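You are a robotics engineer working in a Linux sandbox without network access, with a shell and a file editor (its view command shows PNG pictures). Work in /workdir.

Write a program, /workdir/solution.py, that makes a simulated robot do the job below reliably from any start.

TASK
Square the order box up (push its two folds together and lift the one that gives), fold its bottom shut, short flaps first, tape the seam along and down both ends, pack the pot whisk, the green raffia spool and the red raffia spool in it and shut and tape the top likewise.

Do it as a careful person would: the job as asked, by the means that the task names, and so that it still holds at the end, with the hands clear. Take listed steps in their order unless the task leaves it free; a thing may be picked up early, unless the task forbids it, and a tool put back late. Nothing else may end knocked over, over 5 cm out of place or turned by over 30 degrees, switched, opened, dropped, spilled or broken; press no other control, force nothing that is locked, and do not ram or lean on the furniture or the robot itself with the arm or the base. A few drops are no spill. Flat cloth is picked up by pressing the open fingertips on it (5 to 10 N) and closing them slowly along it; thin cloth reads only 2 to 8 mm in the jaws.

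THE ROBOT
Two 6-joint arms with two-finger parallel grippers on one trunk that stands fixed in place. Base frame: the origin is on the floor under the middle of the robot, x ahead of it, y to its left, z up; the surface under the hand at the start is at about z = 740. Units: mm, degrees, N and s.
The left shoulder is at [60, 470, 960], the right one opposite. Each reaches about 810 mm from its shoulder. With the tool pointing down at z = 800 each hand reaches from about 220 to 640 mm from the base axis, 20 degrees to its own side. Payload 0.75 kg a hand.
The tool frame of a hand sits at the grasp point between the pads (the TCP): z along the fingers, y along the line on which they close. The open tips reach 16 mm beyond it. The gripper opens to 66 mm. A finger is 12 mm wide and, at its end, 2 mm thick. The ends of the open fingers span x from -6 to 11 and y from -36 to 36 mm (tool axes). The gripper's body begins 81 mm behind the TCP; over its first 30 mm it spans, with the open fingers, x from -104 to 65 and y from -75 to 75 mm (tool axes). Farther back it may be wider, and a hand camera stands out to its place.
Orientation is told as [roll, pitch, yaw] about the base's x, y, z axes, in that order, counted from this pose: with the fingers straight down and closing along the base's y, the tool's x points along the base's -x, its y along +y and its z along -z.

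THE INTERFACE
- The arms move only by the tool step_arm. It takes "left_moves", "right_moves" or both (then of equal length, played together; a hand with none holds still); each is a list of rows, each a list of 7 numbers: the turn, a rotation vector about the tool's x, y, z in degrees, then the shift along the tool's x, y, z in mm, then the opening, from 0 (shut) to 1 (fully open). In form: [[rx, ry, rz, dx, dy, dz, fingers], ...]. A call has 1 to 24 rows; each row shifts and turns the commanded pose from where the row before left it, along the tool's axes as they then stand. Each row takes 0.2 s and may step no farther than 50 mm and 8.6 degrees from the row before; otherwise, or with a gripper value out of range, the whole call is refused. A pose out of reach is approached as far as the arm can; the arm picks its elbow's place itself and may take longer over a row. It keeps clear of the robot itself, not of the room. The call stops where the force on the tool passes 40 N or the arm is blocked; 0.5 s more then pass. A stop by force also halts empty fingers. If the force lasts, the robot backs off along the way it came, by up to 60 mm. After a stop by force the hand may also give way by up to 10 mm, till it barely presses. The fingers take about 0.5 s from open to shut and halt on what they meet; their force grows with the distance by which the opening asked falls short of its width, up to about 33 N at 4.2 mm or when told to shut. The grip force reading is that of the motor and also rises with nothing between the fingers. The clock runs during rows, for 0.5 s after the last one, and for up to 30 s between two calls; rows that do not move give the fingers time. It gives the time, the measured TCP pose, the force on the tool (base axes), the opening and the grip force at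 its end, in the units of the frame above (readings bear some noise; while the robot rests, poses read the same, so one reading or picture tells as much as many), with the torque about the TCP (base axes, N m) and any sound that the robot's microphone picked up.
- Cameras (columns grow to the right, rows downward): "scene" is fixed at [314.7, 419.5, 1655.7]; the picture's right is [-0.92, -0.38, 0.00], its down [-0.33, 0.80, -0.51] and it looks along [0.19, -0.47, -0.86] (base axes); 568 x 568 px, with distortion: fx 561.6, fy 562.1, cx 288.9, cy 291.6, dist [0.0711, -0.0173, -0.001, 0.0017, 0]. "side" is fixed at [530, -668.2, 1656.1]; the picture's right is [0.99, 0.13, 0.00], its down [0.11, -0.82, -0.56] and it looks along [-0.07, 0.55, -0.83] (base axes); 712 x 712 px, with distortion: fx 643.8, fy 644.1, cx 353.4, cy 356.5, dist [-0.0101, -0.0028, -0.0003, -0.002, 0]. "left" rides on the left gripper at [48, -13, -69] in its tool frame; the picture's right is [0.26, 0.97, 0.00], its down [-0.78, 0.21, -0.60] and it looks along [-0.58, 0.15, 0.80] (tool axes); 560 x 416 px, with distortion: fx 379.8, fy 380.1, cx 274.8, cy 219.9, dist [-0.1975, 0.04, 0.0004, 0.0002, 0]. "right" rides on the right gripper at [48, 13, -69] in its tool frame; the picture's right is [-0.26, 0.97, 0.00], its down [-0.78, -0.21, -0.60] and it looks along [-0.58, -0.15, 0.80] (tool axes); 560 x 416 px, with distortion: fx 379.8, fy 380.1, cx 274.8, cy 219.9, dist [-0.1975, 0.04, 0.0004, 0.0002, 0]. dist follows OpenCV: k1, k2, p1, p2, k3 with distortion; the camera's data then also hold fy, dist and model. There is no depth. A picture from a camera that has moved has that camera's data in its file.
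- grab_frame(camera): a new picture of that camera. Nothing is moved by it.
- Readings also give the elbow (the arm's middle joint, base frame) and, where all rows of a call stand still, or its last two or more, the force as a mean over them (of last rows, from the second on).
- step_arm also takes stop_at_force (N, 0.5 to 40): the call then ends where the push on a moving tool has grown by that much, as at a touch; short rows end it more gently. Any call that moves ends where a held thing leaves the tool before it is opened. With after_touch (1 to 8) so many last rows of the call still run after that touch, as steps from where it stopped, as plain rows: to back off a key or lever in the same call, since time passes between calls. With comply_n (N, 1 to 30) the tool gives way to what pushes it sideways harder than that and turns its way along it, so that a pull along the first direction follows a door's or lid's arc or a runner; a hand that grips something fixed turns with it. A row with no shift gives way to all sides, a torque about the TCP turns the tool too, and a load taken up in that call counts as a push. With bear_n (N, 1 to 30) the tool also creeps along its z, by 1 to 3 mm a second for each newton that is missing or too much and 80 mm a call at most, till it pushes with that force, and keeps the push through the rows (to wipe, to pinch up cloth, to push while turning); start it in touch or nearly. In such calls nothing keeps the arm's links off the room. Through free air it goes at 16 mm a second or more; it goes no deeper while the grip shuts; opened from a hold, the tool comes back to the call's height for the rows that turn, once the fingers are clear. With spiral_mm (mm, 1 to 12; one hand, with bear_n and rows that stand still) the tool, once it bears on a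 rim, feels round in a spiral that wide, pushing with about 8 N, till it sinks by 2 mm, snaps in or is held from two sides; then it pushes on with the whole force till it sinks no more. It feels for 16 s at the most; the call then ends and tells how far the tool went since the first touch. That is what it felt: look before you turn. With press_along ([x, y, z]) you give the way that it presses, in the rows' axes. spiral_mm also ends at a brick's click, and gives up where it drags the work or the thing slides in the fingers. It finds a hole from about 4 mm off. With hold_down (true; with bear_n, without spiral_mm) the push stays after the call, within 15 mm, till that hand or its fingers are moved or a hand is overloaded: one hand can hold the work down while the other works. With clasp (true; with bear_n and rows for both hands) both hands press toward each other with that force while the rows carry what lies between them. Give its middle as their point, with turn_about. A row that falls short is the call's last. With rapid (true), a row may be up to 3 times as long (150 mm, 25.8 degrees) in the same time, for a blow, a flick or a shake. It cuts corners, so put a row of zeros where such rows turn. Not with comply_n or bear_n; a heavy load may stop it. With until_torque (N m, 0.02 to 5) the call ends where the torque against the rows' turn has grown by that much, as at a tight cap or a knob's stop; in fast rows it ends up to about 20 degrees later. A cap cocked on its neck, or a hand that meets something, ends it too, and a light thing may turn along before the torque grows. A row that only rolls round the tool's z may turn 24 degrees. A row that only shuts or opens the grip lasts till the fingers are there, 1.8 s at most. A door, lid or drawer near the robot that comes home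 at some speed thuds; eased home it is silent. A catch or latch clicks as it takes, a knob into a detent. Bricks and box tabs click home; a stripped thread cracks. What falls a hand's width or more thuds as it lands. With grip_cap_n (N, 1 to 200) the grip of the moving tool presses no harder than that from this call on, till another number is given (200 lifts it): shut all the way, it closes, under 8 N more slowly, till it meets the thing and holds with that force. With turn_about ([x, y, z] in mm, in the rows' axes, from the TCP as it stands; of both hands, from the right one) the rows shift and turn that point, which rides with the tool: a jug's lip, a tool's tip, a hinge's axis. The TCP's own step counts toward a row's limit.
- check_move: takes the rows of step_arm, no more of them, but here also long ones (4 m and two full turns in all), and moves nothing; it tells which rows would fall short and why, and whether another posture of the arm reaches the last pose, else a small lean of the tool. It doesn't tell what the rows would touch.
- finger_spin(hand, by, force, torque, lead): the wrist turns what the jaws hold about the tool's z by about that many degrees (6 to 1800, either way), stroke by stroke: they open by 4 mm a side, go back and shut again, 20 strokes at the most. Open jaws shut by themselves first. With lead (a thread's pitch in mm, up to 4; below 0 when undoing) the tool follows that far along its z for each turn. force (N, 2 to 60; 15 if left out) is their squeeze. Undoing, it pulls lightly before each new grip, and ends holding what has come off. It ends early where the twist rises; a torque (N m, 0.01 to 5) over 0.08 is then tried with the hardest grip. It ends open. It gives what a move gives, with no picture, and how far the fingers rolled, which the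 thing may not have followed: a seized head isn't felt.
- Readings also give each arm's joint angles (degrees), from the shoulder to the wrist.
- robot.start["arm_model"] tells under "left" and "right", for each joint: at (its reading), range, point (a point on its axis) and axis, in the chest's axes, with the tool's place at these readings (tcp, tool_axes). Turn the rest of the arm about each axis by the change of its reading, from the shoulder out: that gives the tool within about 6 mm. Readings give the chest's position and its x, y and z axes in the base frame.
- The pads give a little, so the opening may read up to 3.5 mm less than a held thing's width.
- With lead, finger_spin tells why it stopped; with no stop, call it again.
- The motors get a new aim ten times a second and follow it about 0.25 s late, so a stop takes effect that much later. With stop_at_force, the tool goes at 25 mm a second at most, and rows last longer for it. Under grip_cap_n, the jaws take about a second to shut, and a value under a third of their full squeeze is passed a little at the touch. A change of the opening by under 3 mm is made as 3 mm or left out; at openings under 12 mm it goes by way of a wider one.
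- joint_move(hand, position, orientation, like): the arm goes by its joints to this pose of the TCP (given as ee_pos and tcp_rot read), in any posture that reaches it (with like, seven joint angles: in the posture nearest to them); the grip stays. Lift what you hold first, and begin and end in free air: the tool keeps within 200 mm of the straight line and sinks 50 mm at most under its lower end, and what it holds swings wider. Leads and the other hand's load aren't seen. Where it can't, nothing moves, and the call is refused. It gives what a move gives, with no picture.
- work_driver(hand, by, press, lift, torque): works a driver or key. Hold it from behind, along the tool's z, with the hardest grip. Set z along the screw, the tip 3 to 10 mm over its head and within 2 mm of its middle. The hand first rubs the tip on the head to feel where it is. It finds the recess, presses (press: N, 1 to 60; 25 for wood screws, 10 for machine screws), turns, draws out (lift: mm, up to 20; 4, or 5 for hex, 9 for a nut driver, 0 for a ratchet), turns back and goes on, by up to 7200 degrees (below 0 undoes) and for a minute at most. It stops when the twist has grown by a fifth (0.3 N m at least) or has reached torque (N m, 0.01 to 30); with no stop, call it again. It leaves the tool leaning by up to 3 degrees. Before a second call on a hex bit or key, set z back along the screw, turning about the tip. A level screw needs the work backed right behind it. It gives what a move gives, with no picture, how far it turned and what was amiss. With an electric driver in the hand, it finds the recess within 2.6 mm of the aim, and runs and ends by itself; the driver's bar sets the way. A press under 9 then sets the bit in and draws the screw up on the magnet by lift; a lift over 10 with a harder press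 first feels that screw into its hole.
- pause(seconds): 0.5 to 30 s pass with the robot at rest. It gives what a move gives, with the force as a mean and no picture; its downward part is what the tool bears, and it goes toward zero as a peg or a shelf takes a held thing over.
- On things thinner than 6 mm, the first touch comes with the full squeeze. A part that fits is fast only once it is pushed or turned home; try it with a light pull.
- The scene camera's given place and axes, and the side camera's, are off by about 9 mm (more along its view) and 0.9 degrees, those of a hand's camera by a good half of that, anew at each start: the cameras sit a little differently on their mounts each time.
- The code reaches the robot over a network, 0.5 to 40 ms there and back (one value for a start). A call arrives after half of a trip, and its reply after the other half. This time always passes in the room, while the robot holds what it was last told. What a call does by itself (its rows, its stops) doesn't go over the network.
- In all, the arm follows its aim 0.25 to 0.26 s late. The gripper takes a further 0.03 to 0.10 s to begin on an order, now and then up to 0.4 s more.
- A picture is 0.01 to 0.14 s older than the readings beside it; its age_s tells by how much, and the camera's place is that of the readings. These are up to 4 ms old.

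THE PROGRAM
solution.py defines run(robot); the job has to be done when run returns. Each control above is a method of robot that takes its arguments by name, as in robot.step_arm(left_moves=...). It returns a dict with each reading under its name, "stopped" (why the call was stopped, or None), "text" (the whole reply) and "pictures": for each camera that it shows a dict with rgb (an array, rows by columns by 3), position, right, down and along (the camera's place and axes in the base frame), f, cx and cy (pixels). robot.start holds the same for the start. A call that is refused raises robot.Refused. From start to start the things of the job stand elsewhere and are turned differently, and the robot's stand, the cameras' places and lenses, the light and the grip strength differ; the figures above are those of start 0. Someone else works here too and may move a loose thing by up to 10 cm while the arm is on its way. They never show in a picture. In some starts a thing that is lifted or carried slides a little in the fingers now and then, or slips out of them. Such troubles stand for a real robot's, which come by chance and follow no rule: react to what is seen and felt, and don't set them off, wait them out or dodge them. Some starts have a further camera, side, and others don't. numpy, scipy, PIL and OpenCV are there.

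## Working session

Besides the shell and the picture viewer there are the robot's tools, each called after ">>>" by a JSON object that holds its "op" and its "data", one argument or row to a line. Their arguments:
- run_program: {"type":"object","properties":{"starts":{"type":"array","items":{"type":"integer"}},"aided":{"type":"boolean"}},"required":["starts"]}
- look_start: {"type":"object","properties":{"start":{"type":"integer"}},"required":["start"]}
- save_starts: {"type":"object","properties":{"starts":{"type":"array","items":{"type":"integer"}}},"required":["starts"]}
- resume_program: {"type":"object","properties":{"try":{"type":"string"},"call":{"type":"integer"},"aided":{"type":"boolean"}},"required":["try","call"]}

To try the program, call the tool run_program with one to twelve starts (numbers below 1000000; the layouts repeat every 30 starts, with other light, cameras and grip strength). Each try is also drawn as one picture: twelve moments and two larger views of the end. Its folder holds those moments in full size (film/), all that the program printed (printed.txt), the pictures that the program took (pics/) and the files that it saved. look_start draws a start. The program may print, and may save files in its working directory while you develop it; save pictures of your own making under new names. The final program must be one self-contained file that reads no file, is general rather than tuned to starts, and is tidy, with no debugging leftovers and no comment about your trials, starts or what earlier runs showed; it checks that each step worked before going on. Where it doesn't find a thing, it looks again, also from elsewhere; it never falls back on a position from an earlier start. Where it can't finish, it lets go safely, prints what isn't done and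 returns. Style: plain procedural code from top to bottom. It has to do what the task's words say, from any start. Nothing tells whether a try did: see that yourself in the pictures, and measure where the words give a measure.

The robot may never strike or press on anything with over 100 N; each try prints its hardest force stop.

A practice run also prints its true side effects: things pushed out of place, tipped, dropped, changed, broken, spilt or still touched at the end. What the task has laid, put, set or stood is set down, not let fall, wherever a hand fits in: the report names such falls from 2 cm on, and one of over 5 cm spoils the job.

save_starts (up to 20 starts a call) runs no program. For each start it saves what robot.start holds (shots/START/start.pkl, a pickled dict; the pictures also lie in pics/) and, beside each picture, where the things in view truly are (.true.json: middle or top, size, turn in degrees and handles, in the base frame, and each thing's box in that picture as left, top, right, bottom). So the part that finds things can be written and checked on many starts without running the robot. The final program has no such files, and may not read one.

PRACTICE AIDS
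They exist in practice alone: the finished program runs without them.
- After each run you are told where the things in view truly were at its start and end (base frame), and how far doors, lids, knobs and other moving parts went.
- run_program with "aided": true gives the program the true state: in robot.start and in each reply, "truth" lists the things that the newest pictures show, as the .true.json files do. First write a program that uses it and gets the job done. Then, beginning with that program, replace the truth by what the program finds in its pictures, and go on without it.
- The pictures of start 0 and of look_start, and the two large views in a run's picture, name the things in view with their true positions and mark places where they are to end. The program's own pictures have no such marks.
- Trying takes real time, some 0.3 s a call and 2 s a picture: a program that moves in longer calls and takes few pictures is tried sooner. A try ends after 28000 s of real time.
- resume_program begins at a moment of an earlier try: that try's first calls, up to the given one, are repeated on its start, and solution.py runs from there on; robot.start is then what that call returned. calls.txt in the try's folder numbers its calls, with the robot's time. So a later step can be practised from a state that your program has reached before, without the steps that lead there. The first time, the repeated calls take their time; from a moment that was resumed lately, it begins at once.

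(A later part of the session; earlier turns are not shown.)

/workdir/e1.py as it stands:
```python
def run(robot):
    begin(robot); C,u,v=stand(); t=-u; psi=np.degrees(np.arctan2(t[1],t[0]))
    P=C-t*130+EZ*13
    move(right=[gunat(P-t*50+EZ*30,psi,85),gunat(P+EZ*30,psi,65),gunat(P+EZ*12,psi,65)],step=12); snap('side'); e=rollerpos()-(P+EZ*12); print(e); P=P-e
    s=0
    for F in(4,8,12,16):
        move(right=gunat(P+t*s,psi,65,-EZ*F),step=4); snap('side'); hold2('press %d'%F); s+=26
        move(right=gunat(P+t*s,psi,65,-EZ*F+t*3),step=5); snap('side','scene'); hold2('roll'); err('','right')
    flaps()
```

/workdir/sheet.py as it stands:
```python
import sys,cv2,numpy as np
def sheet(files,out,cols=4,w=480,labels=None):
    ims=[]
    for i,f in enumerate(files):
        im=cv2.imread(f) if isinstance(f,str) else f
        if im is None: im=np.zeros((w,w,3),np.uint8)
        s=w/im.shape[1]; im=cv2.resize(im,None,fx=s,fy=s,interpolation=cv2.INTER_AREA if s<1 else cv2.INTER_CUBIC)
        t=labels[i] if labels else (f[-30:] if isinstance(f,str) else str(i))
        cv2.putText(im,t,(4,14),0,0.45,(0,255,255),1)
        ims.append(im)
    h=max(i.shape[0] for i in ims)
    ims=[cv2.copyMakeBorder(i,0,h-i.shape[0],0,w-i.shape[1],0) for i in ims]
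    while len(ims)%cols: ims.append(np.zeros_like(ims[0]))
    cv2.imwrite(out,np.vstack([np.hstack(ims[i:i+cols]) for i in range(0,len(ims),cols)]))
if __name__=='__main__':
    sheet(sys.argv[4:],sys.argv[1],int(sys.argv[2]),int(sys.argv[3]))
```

View /workdir/v/a.png

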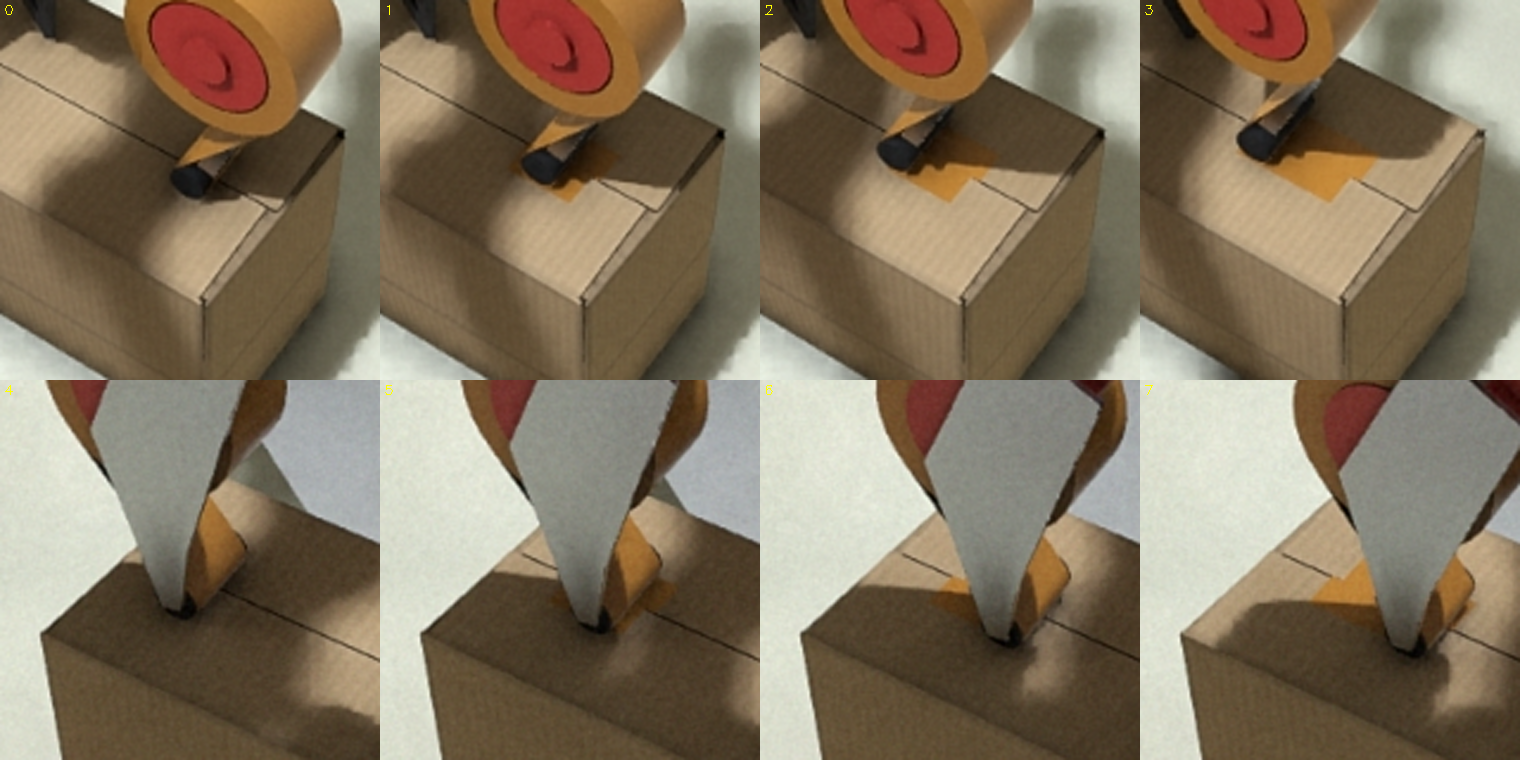

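```bash
cd /workdir; ls; cat mk L Z; wc -l lib*.py s_flaps.py e1.py
```

```text
L
Z
__pycache__
e1.py
lib0.py
lib1.py
lib2.py
mk
pics
runs
s_flaps.py
s_long.py
s_short.py
sheet.py
shots
solution.py
start0
t1.py
v
#!/bin/bash
cd /workdir; cat lib0.py lib1.py lib2.py "$@" > solution.py; python3 -m py_compile solution.py
#!/bin/bash
d=$(ls -d /workdir/runs/*/ | tail -1); echo $d; cut -c1-${1:-170} $d/log.txt
#!/usr/bin/env python3
import sys,glob,cv2
from sheet import sheet
d=sorted(glob.glob('/workdir/runs/*/'))[-1]; ims=[]; a=sys.argv[3:]
while a:
    cam,idx,x,y,w=a[:5]; a=a[5:]; f=sorted(glob.glob(d+'pics/*_%s.png'%cam)); x,y,w=int(x),int(y),int(w)
    for i in idx.split(','): im=cv2.imread(f[int(i)]); ims.append(im[max(0,y-w):y+w,max(0,x-w):x+w] if w else im)
sheet(ims,'/workdir/v/a.png',int(sys.argv[1]),int(sys.argv[2]))
   58 lib0.py
  145 lib1.py
   54 lib2.py
   44 s_flaps.py
    9 e1.py
  310 total
```

```bash
cd /workdir; cat lib0.py lib1.py lib2.py s_flaps.py e1.py
```

```text
import numpy as np, cv2, pickle, os, time
from scipy.spatial.transform import Rotation as Rot
from scipy.optimize import least_squares
np.set_printoptions(precision=1, suppress=True, linewidth=200)
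HANDS=('left','right')
DOWN=np.diag([-1.,1,-1])
EX,EY,EZ=np.eye(3)
SH={'left':np.array([60.,470,960]),'right':np.array([60.,-470,960])}
def vec(*a): return np.array(a,float)
def unit(v): v=np.asarray(v,float); return v/np.linalg.norm(v)
def turn(axis,deg): return Rot.from_rotvec(unit(axis)*deg,degrees=True).as_matrix()
def rot(rpy): return Rot.from_euler('xyz',rpy,degrees=True).as_matrix()@DOWN
def rpy(R): return Rot.from_matrix(R@DOWN).as_euler('xyz',degrees=True)
def rotvec(R): return Rot.from_matrix(R).as_rotvec(degrees=True)
def aimx(z,x):
    z=unit(z); x=unit(np.asarray(x,float)-z*(np.asarray(x,float)@z)); return np.c_[x,np.cross(z,x),z]
def aimy(z,y):
    z=unit(z); y=unit(np.asarray(y,float)-z*(np.asarray(y,float)@z)); return np.c_[np.cross(y,z),y,z]
def fk(h,q):
    s=1 if h=='right' else -1
    R=turn(EZ,s*q[0])@turn(EY,q[1]); e=SH[h]+R@vec(60,0,300)
    R=R@turn(EY,q[3]); w=e+R@vec(0,0,300)
    R=R@turn(EZ,s*q[4])@turn(EY,q[5])@turn(EZ,s*q[6])
    return w+R[:,2]*199.7,R,e,w
def ik(h,p,R,near=None):
    s=1 if h=='right' else -1
    w=p-R[:,2]*199.7-SH[h]; q1=np.degrees(np.arctan2(w[1],w[0])); r=np.hypot(w[0],w[1]); d=np.hypot(r,w[2]); a=np.hypot(60,300)
    if d>a+300-0.5: return None
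    el=np.degrees(np.arctan2(r,w[2])); ua=el-np.degrees(np.arccos((a*a+d*d-9e4)/(2*a*d))); fa=el+np.degrees(np.arccos((9e4+d*d-a*a)/(600*d)))
    q2=ua-11.31; q4=fa-q2
    M=(turn(EZ,q1)@turn(EY,fa)).T@R
    b=np.degrees(np.arccos(np.clip(M[2,2],-1,1))); a5=np.degrees(np.arctan2(M[1,2],M[0,2])); a7=np.degrees(np.arctan2(M[2,1],-M[2,0]))
    wr=lambda x:(x+180)%360-180
    c=[vec(s*q1,q2,0,q4,s*a5,b,s*a7),vec(s*q1,q2,0,q4,s*wr(a5+180),-b,s*wr(a7+180))]
    if near is None: return c
    return min(c,key=lambda q:np.abs(q-near)[4:].sum())
def project(cam,P):
    P=np.asarray(P,float); d=P-cam['position']; z=d@cam['along']; x=d@cam['right']/z; y=d@cam['down']/z
    k1,k2,p1,p2,k3=cam['dist']; r=x*x+y*y; g=1+r*(k1+r*(k2+r*k3))
    return np.stack([cam['f']*(x*g+2*p1*x*y+p2*(r+2*x*x))+cam['cx'],cam['fy']*(y*g+p1*(r+2*y*y)+2*p2*x*y)+cam['cy']],-1)
def rays(cam,uv):
    K=np.array([[cam['f'],0,cam['cx']],[0,cam['fy'],cam['cy']],[0,0,1]])
    n=cv2.undistortPointsIter(np.asarray(uv,float).reshape(-1,1,2),K,np.asarray(cam['dist'],float),None,None,(3,30,1e-6)).reshape(-1,2)
    return n[:,:1]*cam['right']+n[:,1:]*cam['down']+cam['along']
def onplane(cam,uv,z):
    d=rays(cam,uv); return cam['position']+d*((z-cam['position'][2])/d[:,2])[:,None]
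def loadcam(f):
    import json
    c={k:(np.array(v) if isinstance(v,list) else v) for k,v in json.load(open(f[:-4]+'.json')).items()}
    c['rgb']=cv2.imread(f)[...,::-1].copy(); return c
def warp(cam,o,u,v,nu,nv):
    a,b=np.meshgrid(np.arange(nu),np.arange(nv)); m=project(cam,o+a[...,None]*u+b[...,None]*v).astype(np.float32)
    return cv2.remap(cam['rgb'],m[...,0],m[...,1],cv2.INTER_CUBIC)
def jac(h,q):
    p,R,_,_=fk(h,q); J=[]
    for i in(0,1,3,4,5,6):
        d=np.array(q,float); d[i]+=0.01; p2,R2,_,_=fk(h,d); J.append(np.r_[(p2-p)/1000,np.radians(rotvec(R2@R.T))]/np.radians(0.01))
    return np.array(J).T
G={}
def pose(h): r=G['read']; return np.array(r[h+'_ee_pos']),rot(r[h+'_tcp_rot'])
def force(h): return np.array(G['read'][h+'_force'])
def joints(h): return np.array(G['read'][h+'_joint angles'])
def width(h): return G['read'][h+'_grip_width']
def begin(robot):
    G.update(robot=robot,read=robot.start,n=0,truth={})
    G['cmd']={h:pose(h) for h in HANDS}; G['grip']={h:1.0 for h in HANDS}
    note(robot.start)
    if robot.start['time_s']>0:
        import glob
        t=robot.start['time_s']; key=np.array(robot.start['right_ee_pos']+robot.start['left_ee_pos']); best=None
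        for f in sorted(glob.glob('/workdir/runs/*/state/*.pkl')):
            d=abs(float(os.path.basename(f)[:-4])-t)
            if d<1.5:
                s=pickle.load(open(f,'rb')); e=np.abs(np.array(s['key'])-key).max()+d
                if e<12 and (best is None or e<=best[0]): best=(e,f,s)
        if best: G.update(best[2]['G']); print('resumed',best[1][14:],'%.1f'%best[0],t); note(robot.start)
        else: print('NO STATE'); raise SystemExit
    os.makedirs('state',exist_ok=True)
def note(r):
    for t in r.get('truth') or []: G['truth'][t['name'].replace('order box ','')]=t
def keep():
    r=G['read']
    pickle.dump({'key':r['right_ee_pos']+r['left_ee_pos'],'G':{k:v for k,v in G.items() if k not in('robot','read')}},open('state/%.1f.pkl'%r['time_s'],'wb'))
def call(name,**kw):
    r=getattr(G['robot'],name)(**kw); G['n']+=1; note(r)
    if 'time_s' in r: G['read']=r
    return r
def snap(*cams):
    out=[call('grab_frame',camera=c)['pictures'][c] for c in cams]
    keep(); return out[0] if len(out)==1 else out
def between(a,b,step=30,deg=7,n=None):
    rv=rotvec(a[1].T@b[1])
    n=n or int(max(np.linalg.norm(b[0]-a[0])/step,np.linalg.norm(rv)/deg)+0.999) or 1
    return [(a[0]+(b[0]-a[0])*i/n,a[1]@Rot.from_rotvec(rv*i/n,degrees=True).as_matrix()) for i in range(1,n+1)]
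def play(paths,**opt):
    n=max(len(p) for p in paths.values())
    for i in range(0,n,24):
        kw={}; end={}
        for h,path in paths.items():
            p,R=G['cmd'][h]; g=G['grip'][h]; rows=[]
            for k in range(i,min(n,i+24)):
                w=path[min(k,len(path)-1)]; g=w[2] if len(w)>2 else g
                rows.append([float(v) for v in (*rotvec(R.T@w[1]),*(R.T@(w[0]-p)),g)]); p,R=w[0],w[1]
            kw[h+'_moves']=rows; end[h]=(p,R); G['grip'][h]=g
        r=call('step_arm',**kw,**opt); G['cmd'].update(end)
        odd=[l for l in r['text'].split('\n') if not any(l.startswith(k) for k in('time_s','left_','right_','chest')) and 'joints allow' not in l and 'stops so far' not in l]
        if odd and 'as much as was asked' not in odd[-1]: print('   #%d'%G['n'],' | '.join(odd)[:150])
        if r['stopped']:
            for h in (paths if 'as was asked' in r['text'] else HANDS): G['cmd'][h]=pose(h)
            keep(); return False
        keep()
    return True
def go(h,p=None,R=None,step=30,deg=7,**opt):
    a=G['cmd'][h]
    return play({h:between(a,(a[0] if p is None else np.asarray(p,float),a[1] if R is None else R),step,deg)},**opt)
def both(l,r,step=30,deg=7,**opt):
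    T={'left':l,'right':r}
    n=max(len(between(G['cmd'][h],T[h],step,deg)) for h in HANDS)
    return play({h:between(G['cmd'][h],T[h],n=n) for h in HANDS},**opt)
def grip(h,g,**opt): return play({h:[(*G['cmd'][h],g)]},**opt)
def say(tag,*hs):
    for h in hs:
        p,R=pose(h); c=G['cmd'][h]
        print('#%d %s %s p'%(G['n'],tag,h[0]),p,'c-p',c[0]-p,'dR',rotvec(c[1]@R.T),'F',force(h),'w %.1f'%width(h),'q',np.round(joints(h)[[0,1,3,4,5,6]]).astype(int))
def box(tag=''):
    T=G['truth']; b=T['order box']
    f=lambda n:'%d'%T[n]['now'] if n in T else '?'
    print('#%d %s BOX'%(G['n'],tag),b['centre'],'yaw',b['yaw'],'tilt',b['tilt'],'walls L,R,B',*[f(n+' wall') for n in('left','right','back')],
      '| bot l,r,f,b',*[f(n+' bottom flap') for n in('left','right','front','back')],'| top',*[f(n+' top flap') for n in('left','right','front','back')])
def tip(p,R): return (np.asarray(p,float)-R[:,2]*16,R)
def frame():
    b=G['truth']['order box']; c=np.array(b['centre']); u=turn(EZ,b['yaw'])[:,0]; c[2]=740
    return c,u,np.cross(EZ,u)
def at(h): return G['cmd'][h][0].copy()
def shift(l,r,**o): return both((at('left')+l,G['cmd']['left'][1]),(at('right')+r,G['cmd']['right'][1]),**o)
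_log=open('log.txt','w') if 'runs' in os.getcwd() else None
def print(*a):
    if _log: _log.write(' '.join(str(x) for x in a)+'\n'); _log.flush()
    else: __builtins__.print(*a) if hasattr(__builtins__,'print') else __builtins__['print'](*a)

LO=vec(-175,-104,-1,2,-175,-105,-175); HI=vec(175,70,1,178,175,126,175)
def solve(h,P,near=None):
    c=ik(h,*P[:2])
    if c is None: raise RuntimeError('reach %s %s'%(h,P[0]))
    near=joints(h) if near is None else near
    return min(c,key=lambda q:np.abs(q-near)[4:].sum()+1000*((q<LO)|(q>HI)).any()+2*max(0,abs(q[4])-110))
def swing(h,P,n=None,step=35,deg=7):
    q0=ik(h,*G['cmd'][h],joints(h)); q0=joints(h) if q0 is None else q0; q1=solve(h,P,q0)
    for m in ([n] if n else range(1,200)):
        path=[fk(h,q0+(q1-q0)*i/m)[:2] for i in range(m+1)]
        if n or all(np.linalg.norm(a[0]-b[0])<step and np.linalg.norm(rotvec(a[1].T@b[1]))<deg for a,b in zip(path,path[1:])): return path[1:]
def jgo(**T):
    n=max(len(swing(h,P)) for h,P in T.items())
    return play({h:swing(h,P,n) for h,P in T.items()})
STIFF=vec(1.2,5.5,5.0,1.2,1.7,1.2)
def loaded(h,P,F,arm=vec(0,0,16),near=None):
    q=solve(h,P,near); J=jac(h,q); F=np.asarray(F,float)
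    q[[0,1,3,4,5,6]]+=J.T@np.r_[F,np.cross(P[1]@arm/1000,F)]/STIFF
    return fk(h,q)[:2]
CAMP={'left':vec(48,-13,-69),'right':vec(48,13,-69)}
CAMD={'left':unit((-0.58,0.15,0.8)),'right':unit((-0.58,-0.15,0.8))}
def lookpose(h,P,d,D,xh):
    R=aimx(d,xh)@aimx(CAMD[h],EX).T
    return (np.asarray(P,float)-unit(d)*D-R@CAMP[h],R)
def gunframe():
    g=G['truth']['red tape gun']; c=np.array(g['centre']); h=np.array(g['handles'][0]); R0=pose('right')[1]
    def res(x):
        R=Rot.from_rotvec(x).as_matrix()
        return np.r_[(c+R@vec(-93.4,-17,0)-h),(np.degrees(np.arccos(R[2,2]))-g['tilt']),0.02*(R[:,1]@R0[:,1]-1)*57,((np.degrees(np.arctan2(R[1,0],R[0,0]))-g['yaw']+180)%360-180)*np.hypot(R[0,0],R[1,0])]
    x0=Rot.from_matrix(R0@np.diag([-1.,1,-1])@turn(EY,30)).as_rotvec()
    s=least_squares(res,x0); return c,Rot.from_rotvec(s.x).as_matrix()
def gunrel(tag=''):
    c,Rg=gunframe(); p,R=pose('right')
    print('#%d'%G['n'],tag,'GUN roller',c+Rg@vec(142,-52,0),'a',Rg[:,0]*100,'c',Rg[:,2]*100,'| tcp in gun',Rg.T@(p-c),'rel',rotvec(np.diag([-1.,1,-1])@R.T@Rg))
    return Rg.T@(p-c),Rg.T@R
def loads(h,P,L,near=None):
    q=solve(h,P,near); J=jac(h,q); W=np.zeros(6)
    for F,arm in L: W+=np.r_[F,np.cross(P[1]@arm/1000,F)]
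    q[[0,1,3,4,5,6]]+=J.T@W/STIFF
    return fk(h,q)[:2]
ROLLER=vec(142,-52,0); COM=vec(35,-5,-3); WG=4.0
def gunpose(P,t,n,al):
    tp,tR=G['hold']
    a=-t*np.cos(np.radians(al))-n*np.sin(np.radians(al)); c=np.cross(n,t); Rg=np.c_[a,np.cross(c,a),c]
    return (P+Rg@(tp-ROLLER),Rg@tR)
def guncmd(P,t,n,al,F=vec(0,0,0),near=None):
    tp,tR=G['hold']
    return loads('right',gunpose(P,t,n,al),[(EZ*WG,tR.T@(COM-tp)),(np.asarray(F,float),tR.T@(ROLLER-tp))],near)
def gl(tag=''):
    c,Rg=gunframe(); p,R=pose('right'); r=rotvec(np.diag([-1.,1,-1])@R.T@Rg)
    print('#%d'%G['n'],tag,'roller',c+Rg@ROLLER,'a',np.round(Rg[:,0]*100),'c',np.round(Rg[:,2]*100),'rel',np.round(r),'F',np.round(force('right')),'w',width('right'),'q',np.round(joints('right')[[0,1,3,4,5,6]]).astype(int))
    return Rg.T@(p-c),Rg.T@R
def stand():
    T=G['truth']; b=T['order box']; c=np.array(b['centre']); u=turn(EZ,b['yaw'])[:,0]; v=np.cross(EZ,u)
    th=T['left wall']['now']; s=1 if T['front bottom flap']['centre'][2]>c[2] else -1
    C=c+73.3*(u*np.cos(np.radians(th))+s*v*np.sin(np.radians(th))); C[2]=c[2]+60.5
    return C,u,v
def track(L,R,step=12,deg=5,**opt):
    paths={'left':[],'right':[]}; a={h:G['cmd'][h] for h in HANDS}
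    for l,r in zip(L,R):
        n=max(len(between(a['left'],l,step,deg)),len(between(a['right'],r,step,deg)))
        paths['left']+=between(a['left'],l,n=n); paths['right']+=between(a['right'],r,n=n); a={'left':l,'right':r}
    return play(paths,**opt)
ACTIVE=[0,1,3,4,5,6]
def W(p,R,F=(0,0,0),arm=(0,0,16),g=None,extra=()):
    w=np.zeros(6)
    for f,a in((F,arm),*extra): w+=np.r_[f,np.cross(R@np.asarray(a,float)/1000,f)]
    return (np.asarray(p,float),R,w,g)
def T(p,R,F=(0,0,0),g=None,at=(0,0,16)):
    return W(np.asarray(p,float)-R@np.asarray(at,float),R,F,at,g)
def sync(hs=HANDS):
    G.setdefault('aim',{}); G.setdefault('slip',{})
    for h in hs: G['aim'][h]=(solve(h,G['cmd'][h]),np.zeros(6)); G['slip'][h]=np.zeros(7)
def want(h): return fk(h,G['aim'][h][0])[:2]
def line(h,q,w,goal,n):
    a=fk(h,q)[:2]; out=[]
    for i,P in enumerate(between(a,goal,n=n)):
        q=solve(h,P,q); out.append((q,w+(goal[2]-w)*(i+1)/n,goal[3]))
    return out
def curve(h,q,w,goal,n):
    q1=solve(h,goal,q); return [(q+(q1-q)*(i+1)/n,w+(goal[2]-w)*(i+1)/n,goal[3]) for i in range(n)]
def offset(h,q,w,slip):
    r=np.hypot(*(fk(h,q)[3]-SH[h])[:2])/1000
    d=vec(.08,.3+.62*r,0,.43,.18,.23,.16)*slip; d[1]+=.35-1.3*r
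    d[ACTIVE]+=jac(h,q).T@w/STIFF
    return fk(h,q+d)[:2]
def move(left=None,right=None,step=25,deg=6,joint=False,**opt):
    if 'aim' not in G: sync()
    goals={h:(g if isinstance(g,list) else [g]) for h,g in(('left',left),('right',right)) if g is not None}
    state={h:G['aim'][h] for h in goals}; plan={h:[] for h in goals}; slip={h:G['slip'][h].copy() for h in goals}; sent={h:G['cmd'][h] for h in goals}
    for k in range(max(len(g) for g in goals.values())):
        seg={h:g[min(k,len(g)-1)] for h,g in goals.items()}
        n=max(len(between(fk(h,state[h][0]),seg[h],step,deg)) for h in goals)
        while True:
            part={}; ok=True; z={}
            for h in goals:
                part[h]=[]; z[h]=slip[h].copy(); q0=state[h][0]; P0=sent[h]
                for q,w,g in(curve if joint else line)(h,*state[h],seg[h],n):
                    z[h]=np.clip(z[h]+(q-q0)/0.25,-1,1); P=offset(h,q,w,z[h])
                    ok&=np.linalg.norm(P[0]-P0[0])<min(48,step*1.3+14) and np.linalg.norm(rotvec(P[1].T@P0[1]))<8.4
                    if (q<LO).any() or (q>HI).any(): print('LIMIT',h,np.round(q))
                    part[h].append((P,g,q,w,z[h])); q0,P0=q,P
            if ok: break
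            n+=1+n//5
            if n>300: raise RuntimeError('no path')
        for h in goals: plan[h]+=part[h]; P,g,q,w,zz=part[h][-1]; state[h]=(q,w); slip[h]=zz; sent[h]=P
    for h in goals: G['aim'][h]=state[h]; G['slip'][h]=slip[h]
    ok=play({h:[(P[0],P[1]) if g is None else (P[0],P[1],g) for P,g,*_ in plan[h]] for h in goals},**opt)
    if not ok: sync(goals if 'as was asked' in G['read']['text'] else HANDS); keep()
    return ok
def fingers(**g): return play({h:[(*G['cmd'][h],v)] for h,v in g.items()},**({}))
def err(tag='',*hs):
    print('#%d'%G['n'],tag,' | '.join('%s e%s F%s'%(h[0],np.round(pose(h)[0]-want(h)[0]).astype(int),np.round(force(h)).astype(int)) for h in hs or HANDS))
def flaps(tag=''):
    T_=G['truth']; b=T_['order box']; f=lambda n:'%d'%T_[n]['now'] if n in T_ else '?'
    C=stand()[0]
    print('   ',tag,'C',np.round(C).astype(int),'yaw',b['yaw'],'tilt',b['tilt'],'th',f('left wall'),'bot',*[f(n+' bottom flap') for n in('left','right','front','back')],'top',*[f(n+' top flap') for n in('left','right','front','back')])
sc=lambda th:(np.sin(np.radians(th)),np.cos(np.radians(th)))
up=lambda P,z:(P[0]+EZ*z,*P[1:])
def shorts(C,u,v):
    S={'left':-1,'right':1}
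    def P(s,z,F=(0,0),lean=0.15): return {h:T(C+S[h]*u*(136-s)+EZ*(z-3.5)+v*14,aimx(-EZ-S[h]*u*lean+v*0.12,-v),-S[h]*u*F[0]+EZ*F[1]) for h in HANDS}
    def arc(th,r,F,lean=0.15):
        s,c=sc(th); return P(r*s-3*c,r*c+3*s,(F*c,-F*s),lean)
    K=[P(-25,58)]+[arc(*a) for a in((0,58,2),(25,58,5),(50,58,4),(75,55,4),(100,50,4),(125,46,5,0.1),(145,43,6,0),(162,43,12,-0.08))]
    move(**{h:[k[h] for k in K] for h in HANDS},step=10); snap('side'); err('over'); flaps()
    K=[P(38,-25,lean=0),P(38,40)]; move(**{h:[k[h] for k in K] for h in HANDS},step=15); snap('side'); flaps('free')
def longs(C,u,v):
    RL=aimx(-EZ+u*0.65,-u); d=unit(v-0.4*u); RR=aimx(-EZ+d*0.9,-d)
    def L(th,F,r=58,out=0):
        s,c=sc(th); y=73-r*s+3*c+out; z=r*c+3*s
        if y>33: return W(C-u*55+v*(y-33)+EZ*z-RL[:,2]*16,RL,F*(-v*c-EZ*s),RL.T@(v*33)+vec(0,0,16),1)
        return T(C-u*55+EZ*(40*c/s+2),RL,-2*F*s*EZ,1)
    def R(th,F,r=58,out=0):
        s,c=sc(th); return T(C-u*52-v*(73-r*s+3*c+out)+EZ*(r*c+3*s),RR,F*(v*c-EZ*s))
    move(left=W(want('left')[0]+EZ*65-u*20,want('left')[1]),right=W(want('right')[0]+EZ*65,want('right')[1]))
    move(left=[up(L(0,0,out=15),40),L(0,0,out=15)],right=[up(R(0,0,out=25),40),R(0,0,out=25)])
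    for a,b,F in((0,0,3),(15,25,8),(35,50,8),(52,68,7),(65,75,7)):
        move(left=L(a,F),right=R(b,F),step=8); snap('side'); err('%d %d'%(a,b)); flaps()
    move(right=[R(60,0,out=20),up(R(60,0,out=90),40)])
    move(left=L(90,9),step=6); snap('side'); err('held'); flaps()
def gunW(Rg,ref,P,F=(0,0,0),wg=WG,g=None):
    tp,tR=G['hold']
    return W(P+Rg@(tp-ref),Rg@tR,F,tR.T@(ROLLER-tp),g,[(EZ*wg,tR.T@(COM-tp))])
def gunat(P,psi,al,F=(0,0,0)):
    return gunW(turn(EZ,psi+180)@turn(EY,al)@turn(EX,90),ROLLER,P,F)
def hold2(tag=''):
    g=G['truth']['red tape gun']; c=np.array(g['centre']); h=np.array(g['handles'][0]); p,R0=pose('right')
    def res(x):
        R=Rot.from_rotvec(x).as_matrix()
        return np.r_[(c+R@vec(-93.4,-17,0)-h),(np.degrees(np.arccos(R[2,2]))-g['tilt']),0.1*(R[:,1]+R0[:,1])*57,((np.degrees(np.arctan2(R[1,0],R[0,0]))-g['yaw']+180)%360-180)*np.hypot(R[0,0],R[1,0])]
    Rg=Rot.from_rotvec(least_squares(res,Rot.from_matrix(R0@np.diag([1.,-1,-1])@turn(EY,30)).as_rotvec()).x).as_matrix()
    print('#%d'%G['n'],tag,'roller',np.round(c+Rg@ROLLER),'a',np.round(Rg[:,0]*100),'c',np.round(Rg[:,2]*100),'rel',np.round(rotvec(np.diag([1.,-1,-1])@R0.T@Rg)),'F',np.round(force('right')),'q',np.round(joints('right')[ACTIVE]).astype(int))
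    return Rg.T@(p-c),Rg.T@R0
def takegun():
    g=G['truth']['red tape gun']; a=turn(EZ,g['yaw'])[:,0]; p=np.array(g['handles'][0])+a*36; R=aimx(-EZ,a)
    move(right=W(p+EZ*230-a*100,aimx(-EZ,-a),g=1),joint=True)
    move(right=W(p+EZ*120,R),joint=True); move(right=W(p-EZ*2,R),step=15); err('gun','right'); fingers(right=0)
    move(right=W(p+EZ*170,R,EZ*4,g=0),step=12); snap('side'); G['hold']=hold2('lift')
def rollerpos():
    G['hold']=hold2(); p,R=pose('right'); tp,tR=G['hold']; return p+R@tR.T@(ROLLER-tp)
def run(robot):
    begin(robot); C,u,v=stand(); t=-u; psi=np.degrees(np.arctan2(t[1],t[0]))
    P=C-t*130+EZ*13
    move(right=[gunat(P-t*50+EZ*30,psi,85),gunat(P+EZ*30,psi,65),gunat(P+EZ*12,psi,65)],step=12); snap('side'); e=rollerpos()-(P+EZ*12); print(e); P=P-e
    s=0
    for F in(4,8,12,16):
        move(right=gunat(P+t*s,psi,65,-EZ*F),step=4); snap('side'); hold2('press %d'%F); s+=26
        move(right=gunat(P+t*s,psi,65,-EZ*F+t*3),step=5); snap('side','scene'); hold2('roll'); err('','right')
    flaps()
```

```bash
cd /workdir; ls v runs | head -80; ls runs/027_start10; cat runs/027_start10/log.txt | cut -c1-170; tail -5 runs/027_start10/calls.txt
```

```text
runs:
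003_start27
004_start27
005_start10
006_start10
007_start10
008_start10
009_start10
010_start10
011_start10
012_start10
013_start10
014_start27
015_start27
016_start27
017_start27
018_start27
019_start27
020_start27
021_start10
022_start1
022_start8
023_start10
024_start10
025_start10
026_start10
027_start10

v:
a.png
b.png
calls.txt
film
film.png
log.txt
pics
printed.txt
solution.py
state
resumed 026_start10/state/212.4.pkl 0.1 212.4
#159  roller [ 456. -196.  950.] a [ 18. -40. -90.] c [-82. -56.   9.] rel [-1. 54.  1.] F [11. 15.  6.] q [ 52  14  62 -31  79   9]
[-15.   -6.2 -11.5]
#161 press 4 roller [ 480. -183.  951.] a [ 22. -36. -91.] c [-83. -55.   2.] rel [-0. 54.  0.] F [-10.  -9. -10.] q [ 51  15  62 -31  75  10]
#164 roll roller [ 455. -149.  950.] a [ 22. -35. -91.] c [-83. -56.   2.] rel [-0. 54.  0.] F [ -8. -13. -12.] q [ 56  16  59 -32  77  13]
#164  r e[-11  13 -11] F[ -8 -13 -12]
#166 press 8 roller [ 460. -160.  949.] a [ 21. -36. -91.] c [-82. -57.   4.] rel [-2. 54.  1.] F [ -8. -12.  -9.] q [ 55  17  59 -33  78  13]
   #167 heard: rip
#169 roll roller [ 441. -133.  949.] a [ 22. -36. -91.] c [-81. -59.   4.] rel [-1. 53.  1.] F [ -7. -12.  -8.] q [ 59  19  55 -34  80  14]
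#169  r e[ -9  12 -11] F[ -7 -12  -8]
#171 press 12 roller [ 445. -135.  949.] a [ 22. -36. -91.] c [-81. -59.   3.] rel [-2. 54.  1.] F [2. 7. 7.] q [ 58  19  55 -34  80  14]
   #172 heard: rip
#174 roll roller [ 431. -117.  950.] a [ 23. -37. -90.] c [-81. -59.   3.] rel [-1. 53.  1.] F [ -5. -13.  -5.] q [ 62  22  52 -35  82  14]
#174  r e[ -7   9 -13] F[ -5 -13  -5]
#176 press 16 roller [ 431. -117.  950.] a [ 23. -37. -90.] c [-81. -59.   4.] rel [-1. 54.  1.] F [-5. -7.  1.] q [ 62  22  51 -35  83  15]
   #177 heard: rip
#179 roll roller [ 423. -105.  950.] a [ 26. -41. -87.] c [-81. -59.   4.] rel [ 1. 54.  3.] F [ -5. -14.  -3.] q [ 64  26  46 -36  86  15]
#179  r e[ -6   8 -16] F[ -5 -14  -3]
     C [398 -84 936] yaw -55.0 tilt 90 th 87 bot 90 90 90 90 top 0 0 4 0
172 226.8 s step_arm
173 226.8 s grab_frame
174 228.6 s step_arm
175 228.6 s grab_frame
176 228.6 s grab_frame
```

View /workdir/start0/pics/000_side.png

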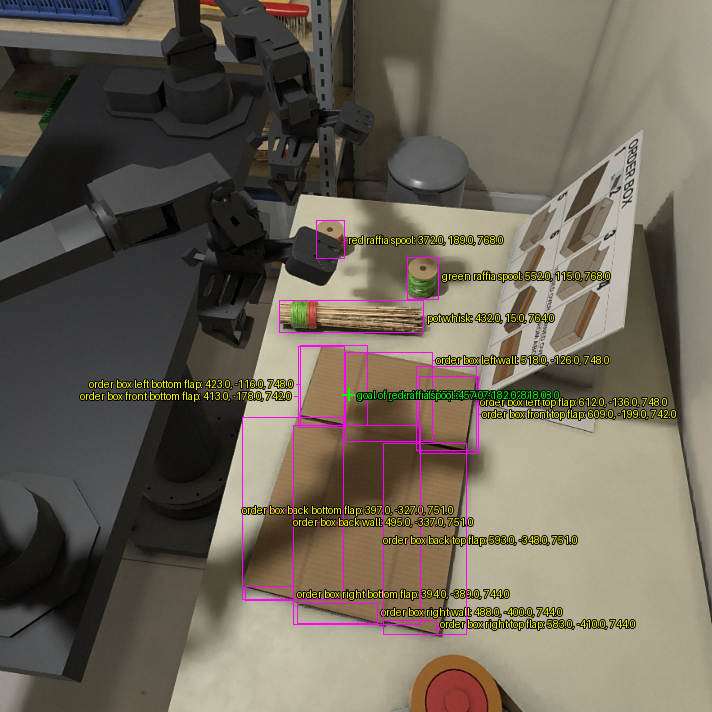

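```bash
cd /workdir; ls runs/020_start27/pics runs/003_start27/pics runs/004_start27/pics | grep png | tr '\n' ' '; python3 sheet.py v/a.png 3 520 $(ls runs/003_start27/pics/*_right.png runs/003_start27/pics/*_left.png| head -9)
```

```text
000_left.png 000_right.png 000_scene.png 000_side.png 003_left.png 005_left.png 008_right.png 010_right.png 012_right.png 000_left.png 000_right.png 000_scene.png 000_side.png 046_left.png 047_scene.png 048_side.png 000_left.png 000_right.png 000_scene.png 000_side.png 002_left.png 005_left.png 007_left.png 011_left.png 013_left.png 
```

View /workdir/v/a.png

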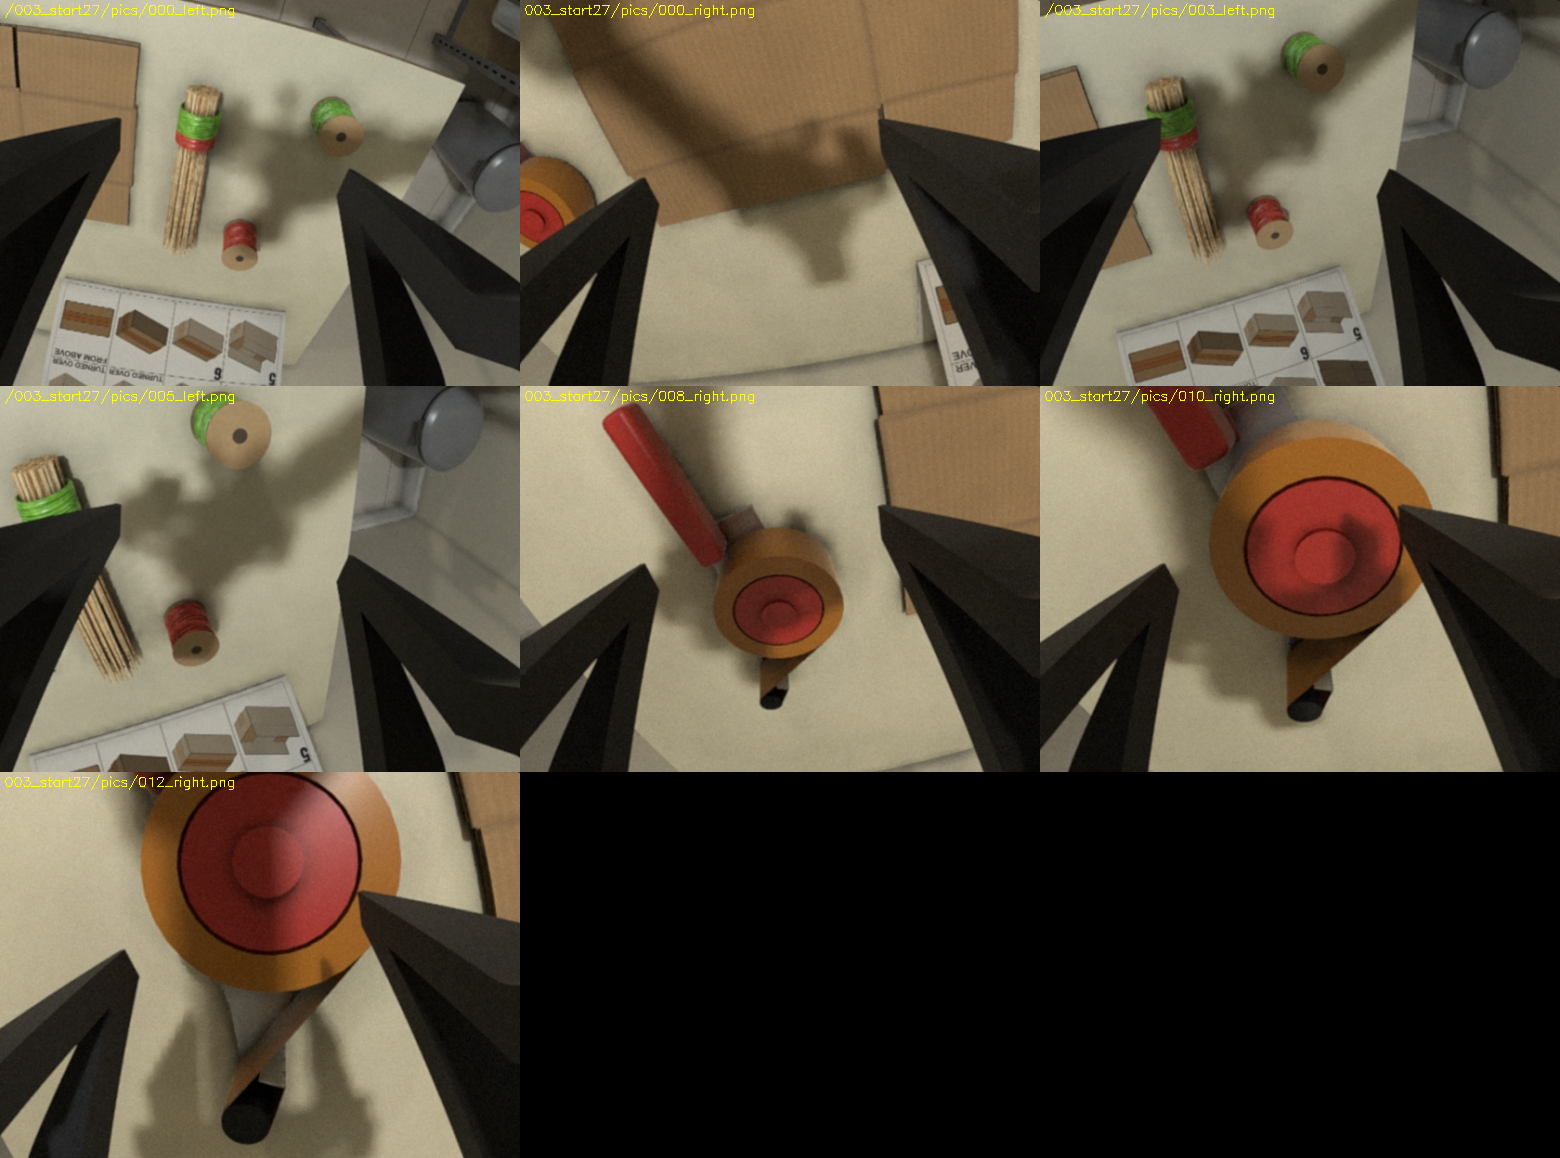

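```bash
cd /workdir; python3 sheet.py v/a.png 2 780 runs/020_start27/pics/0{05,07,11,13}_left.png
```

```text
(no output)
```

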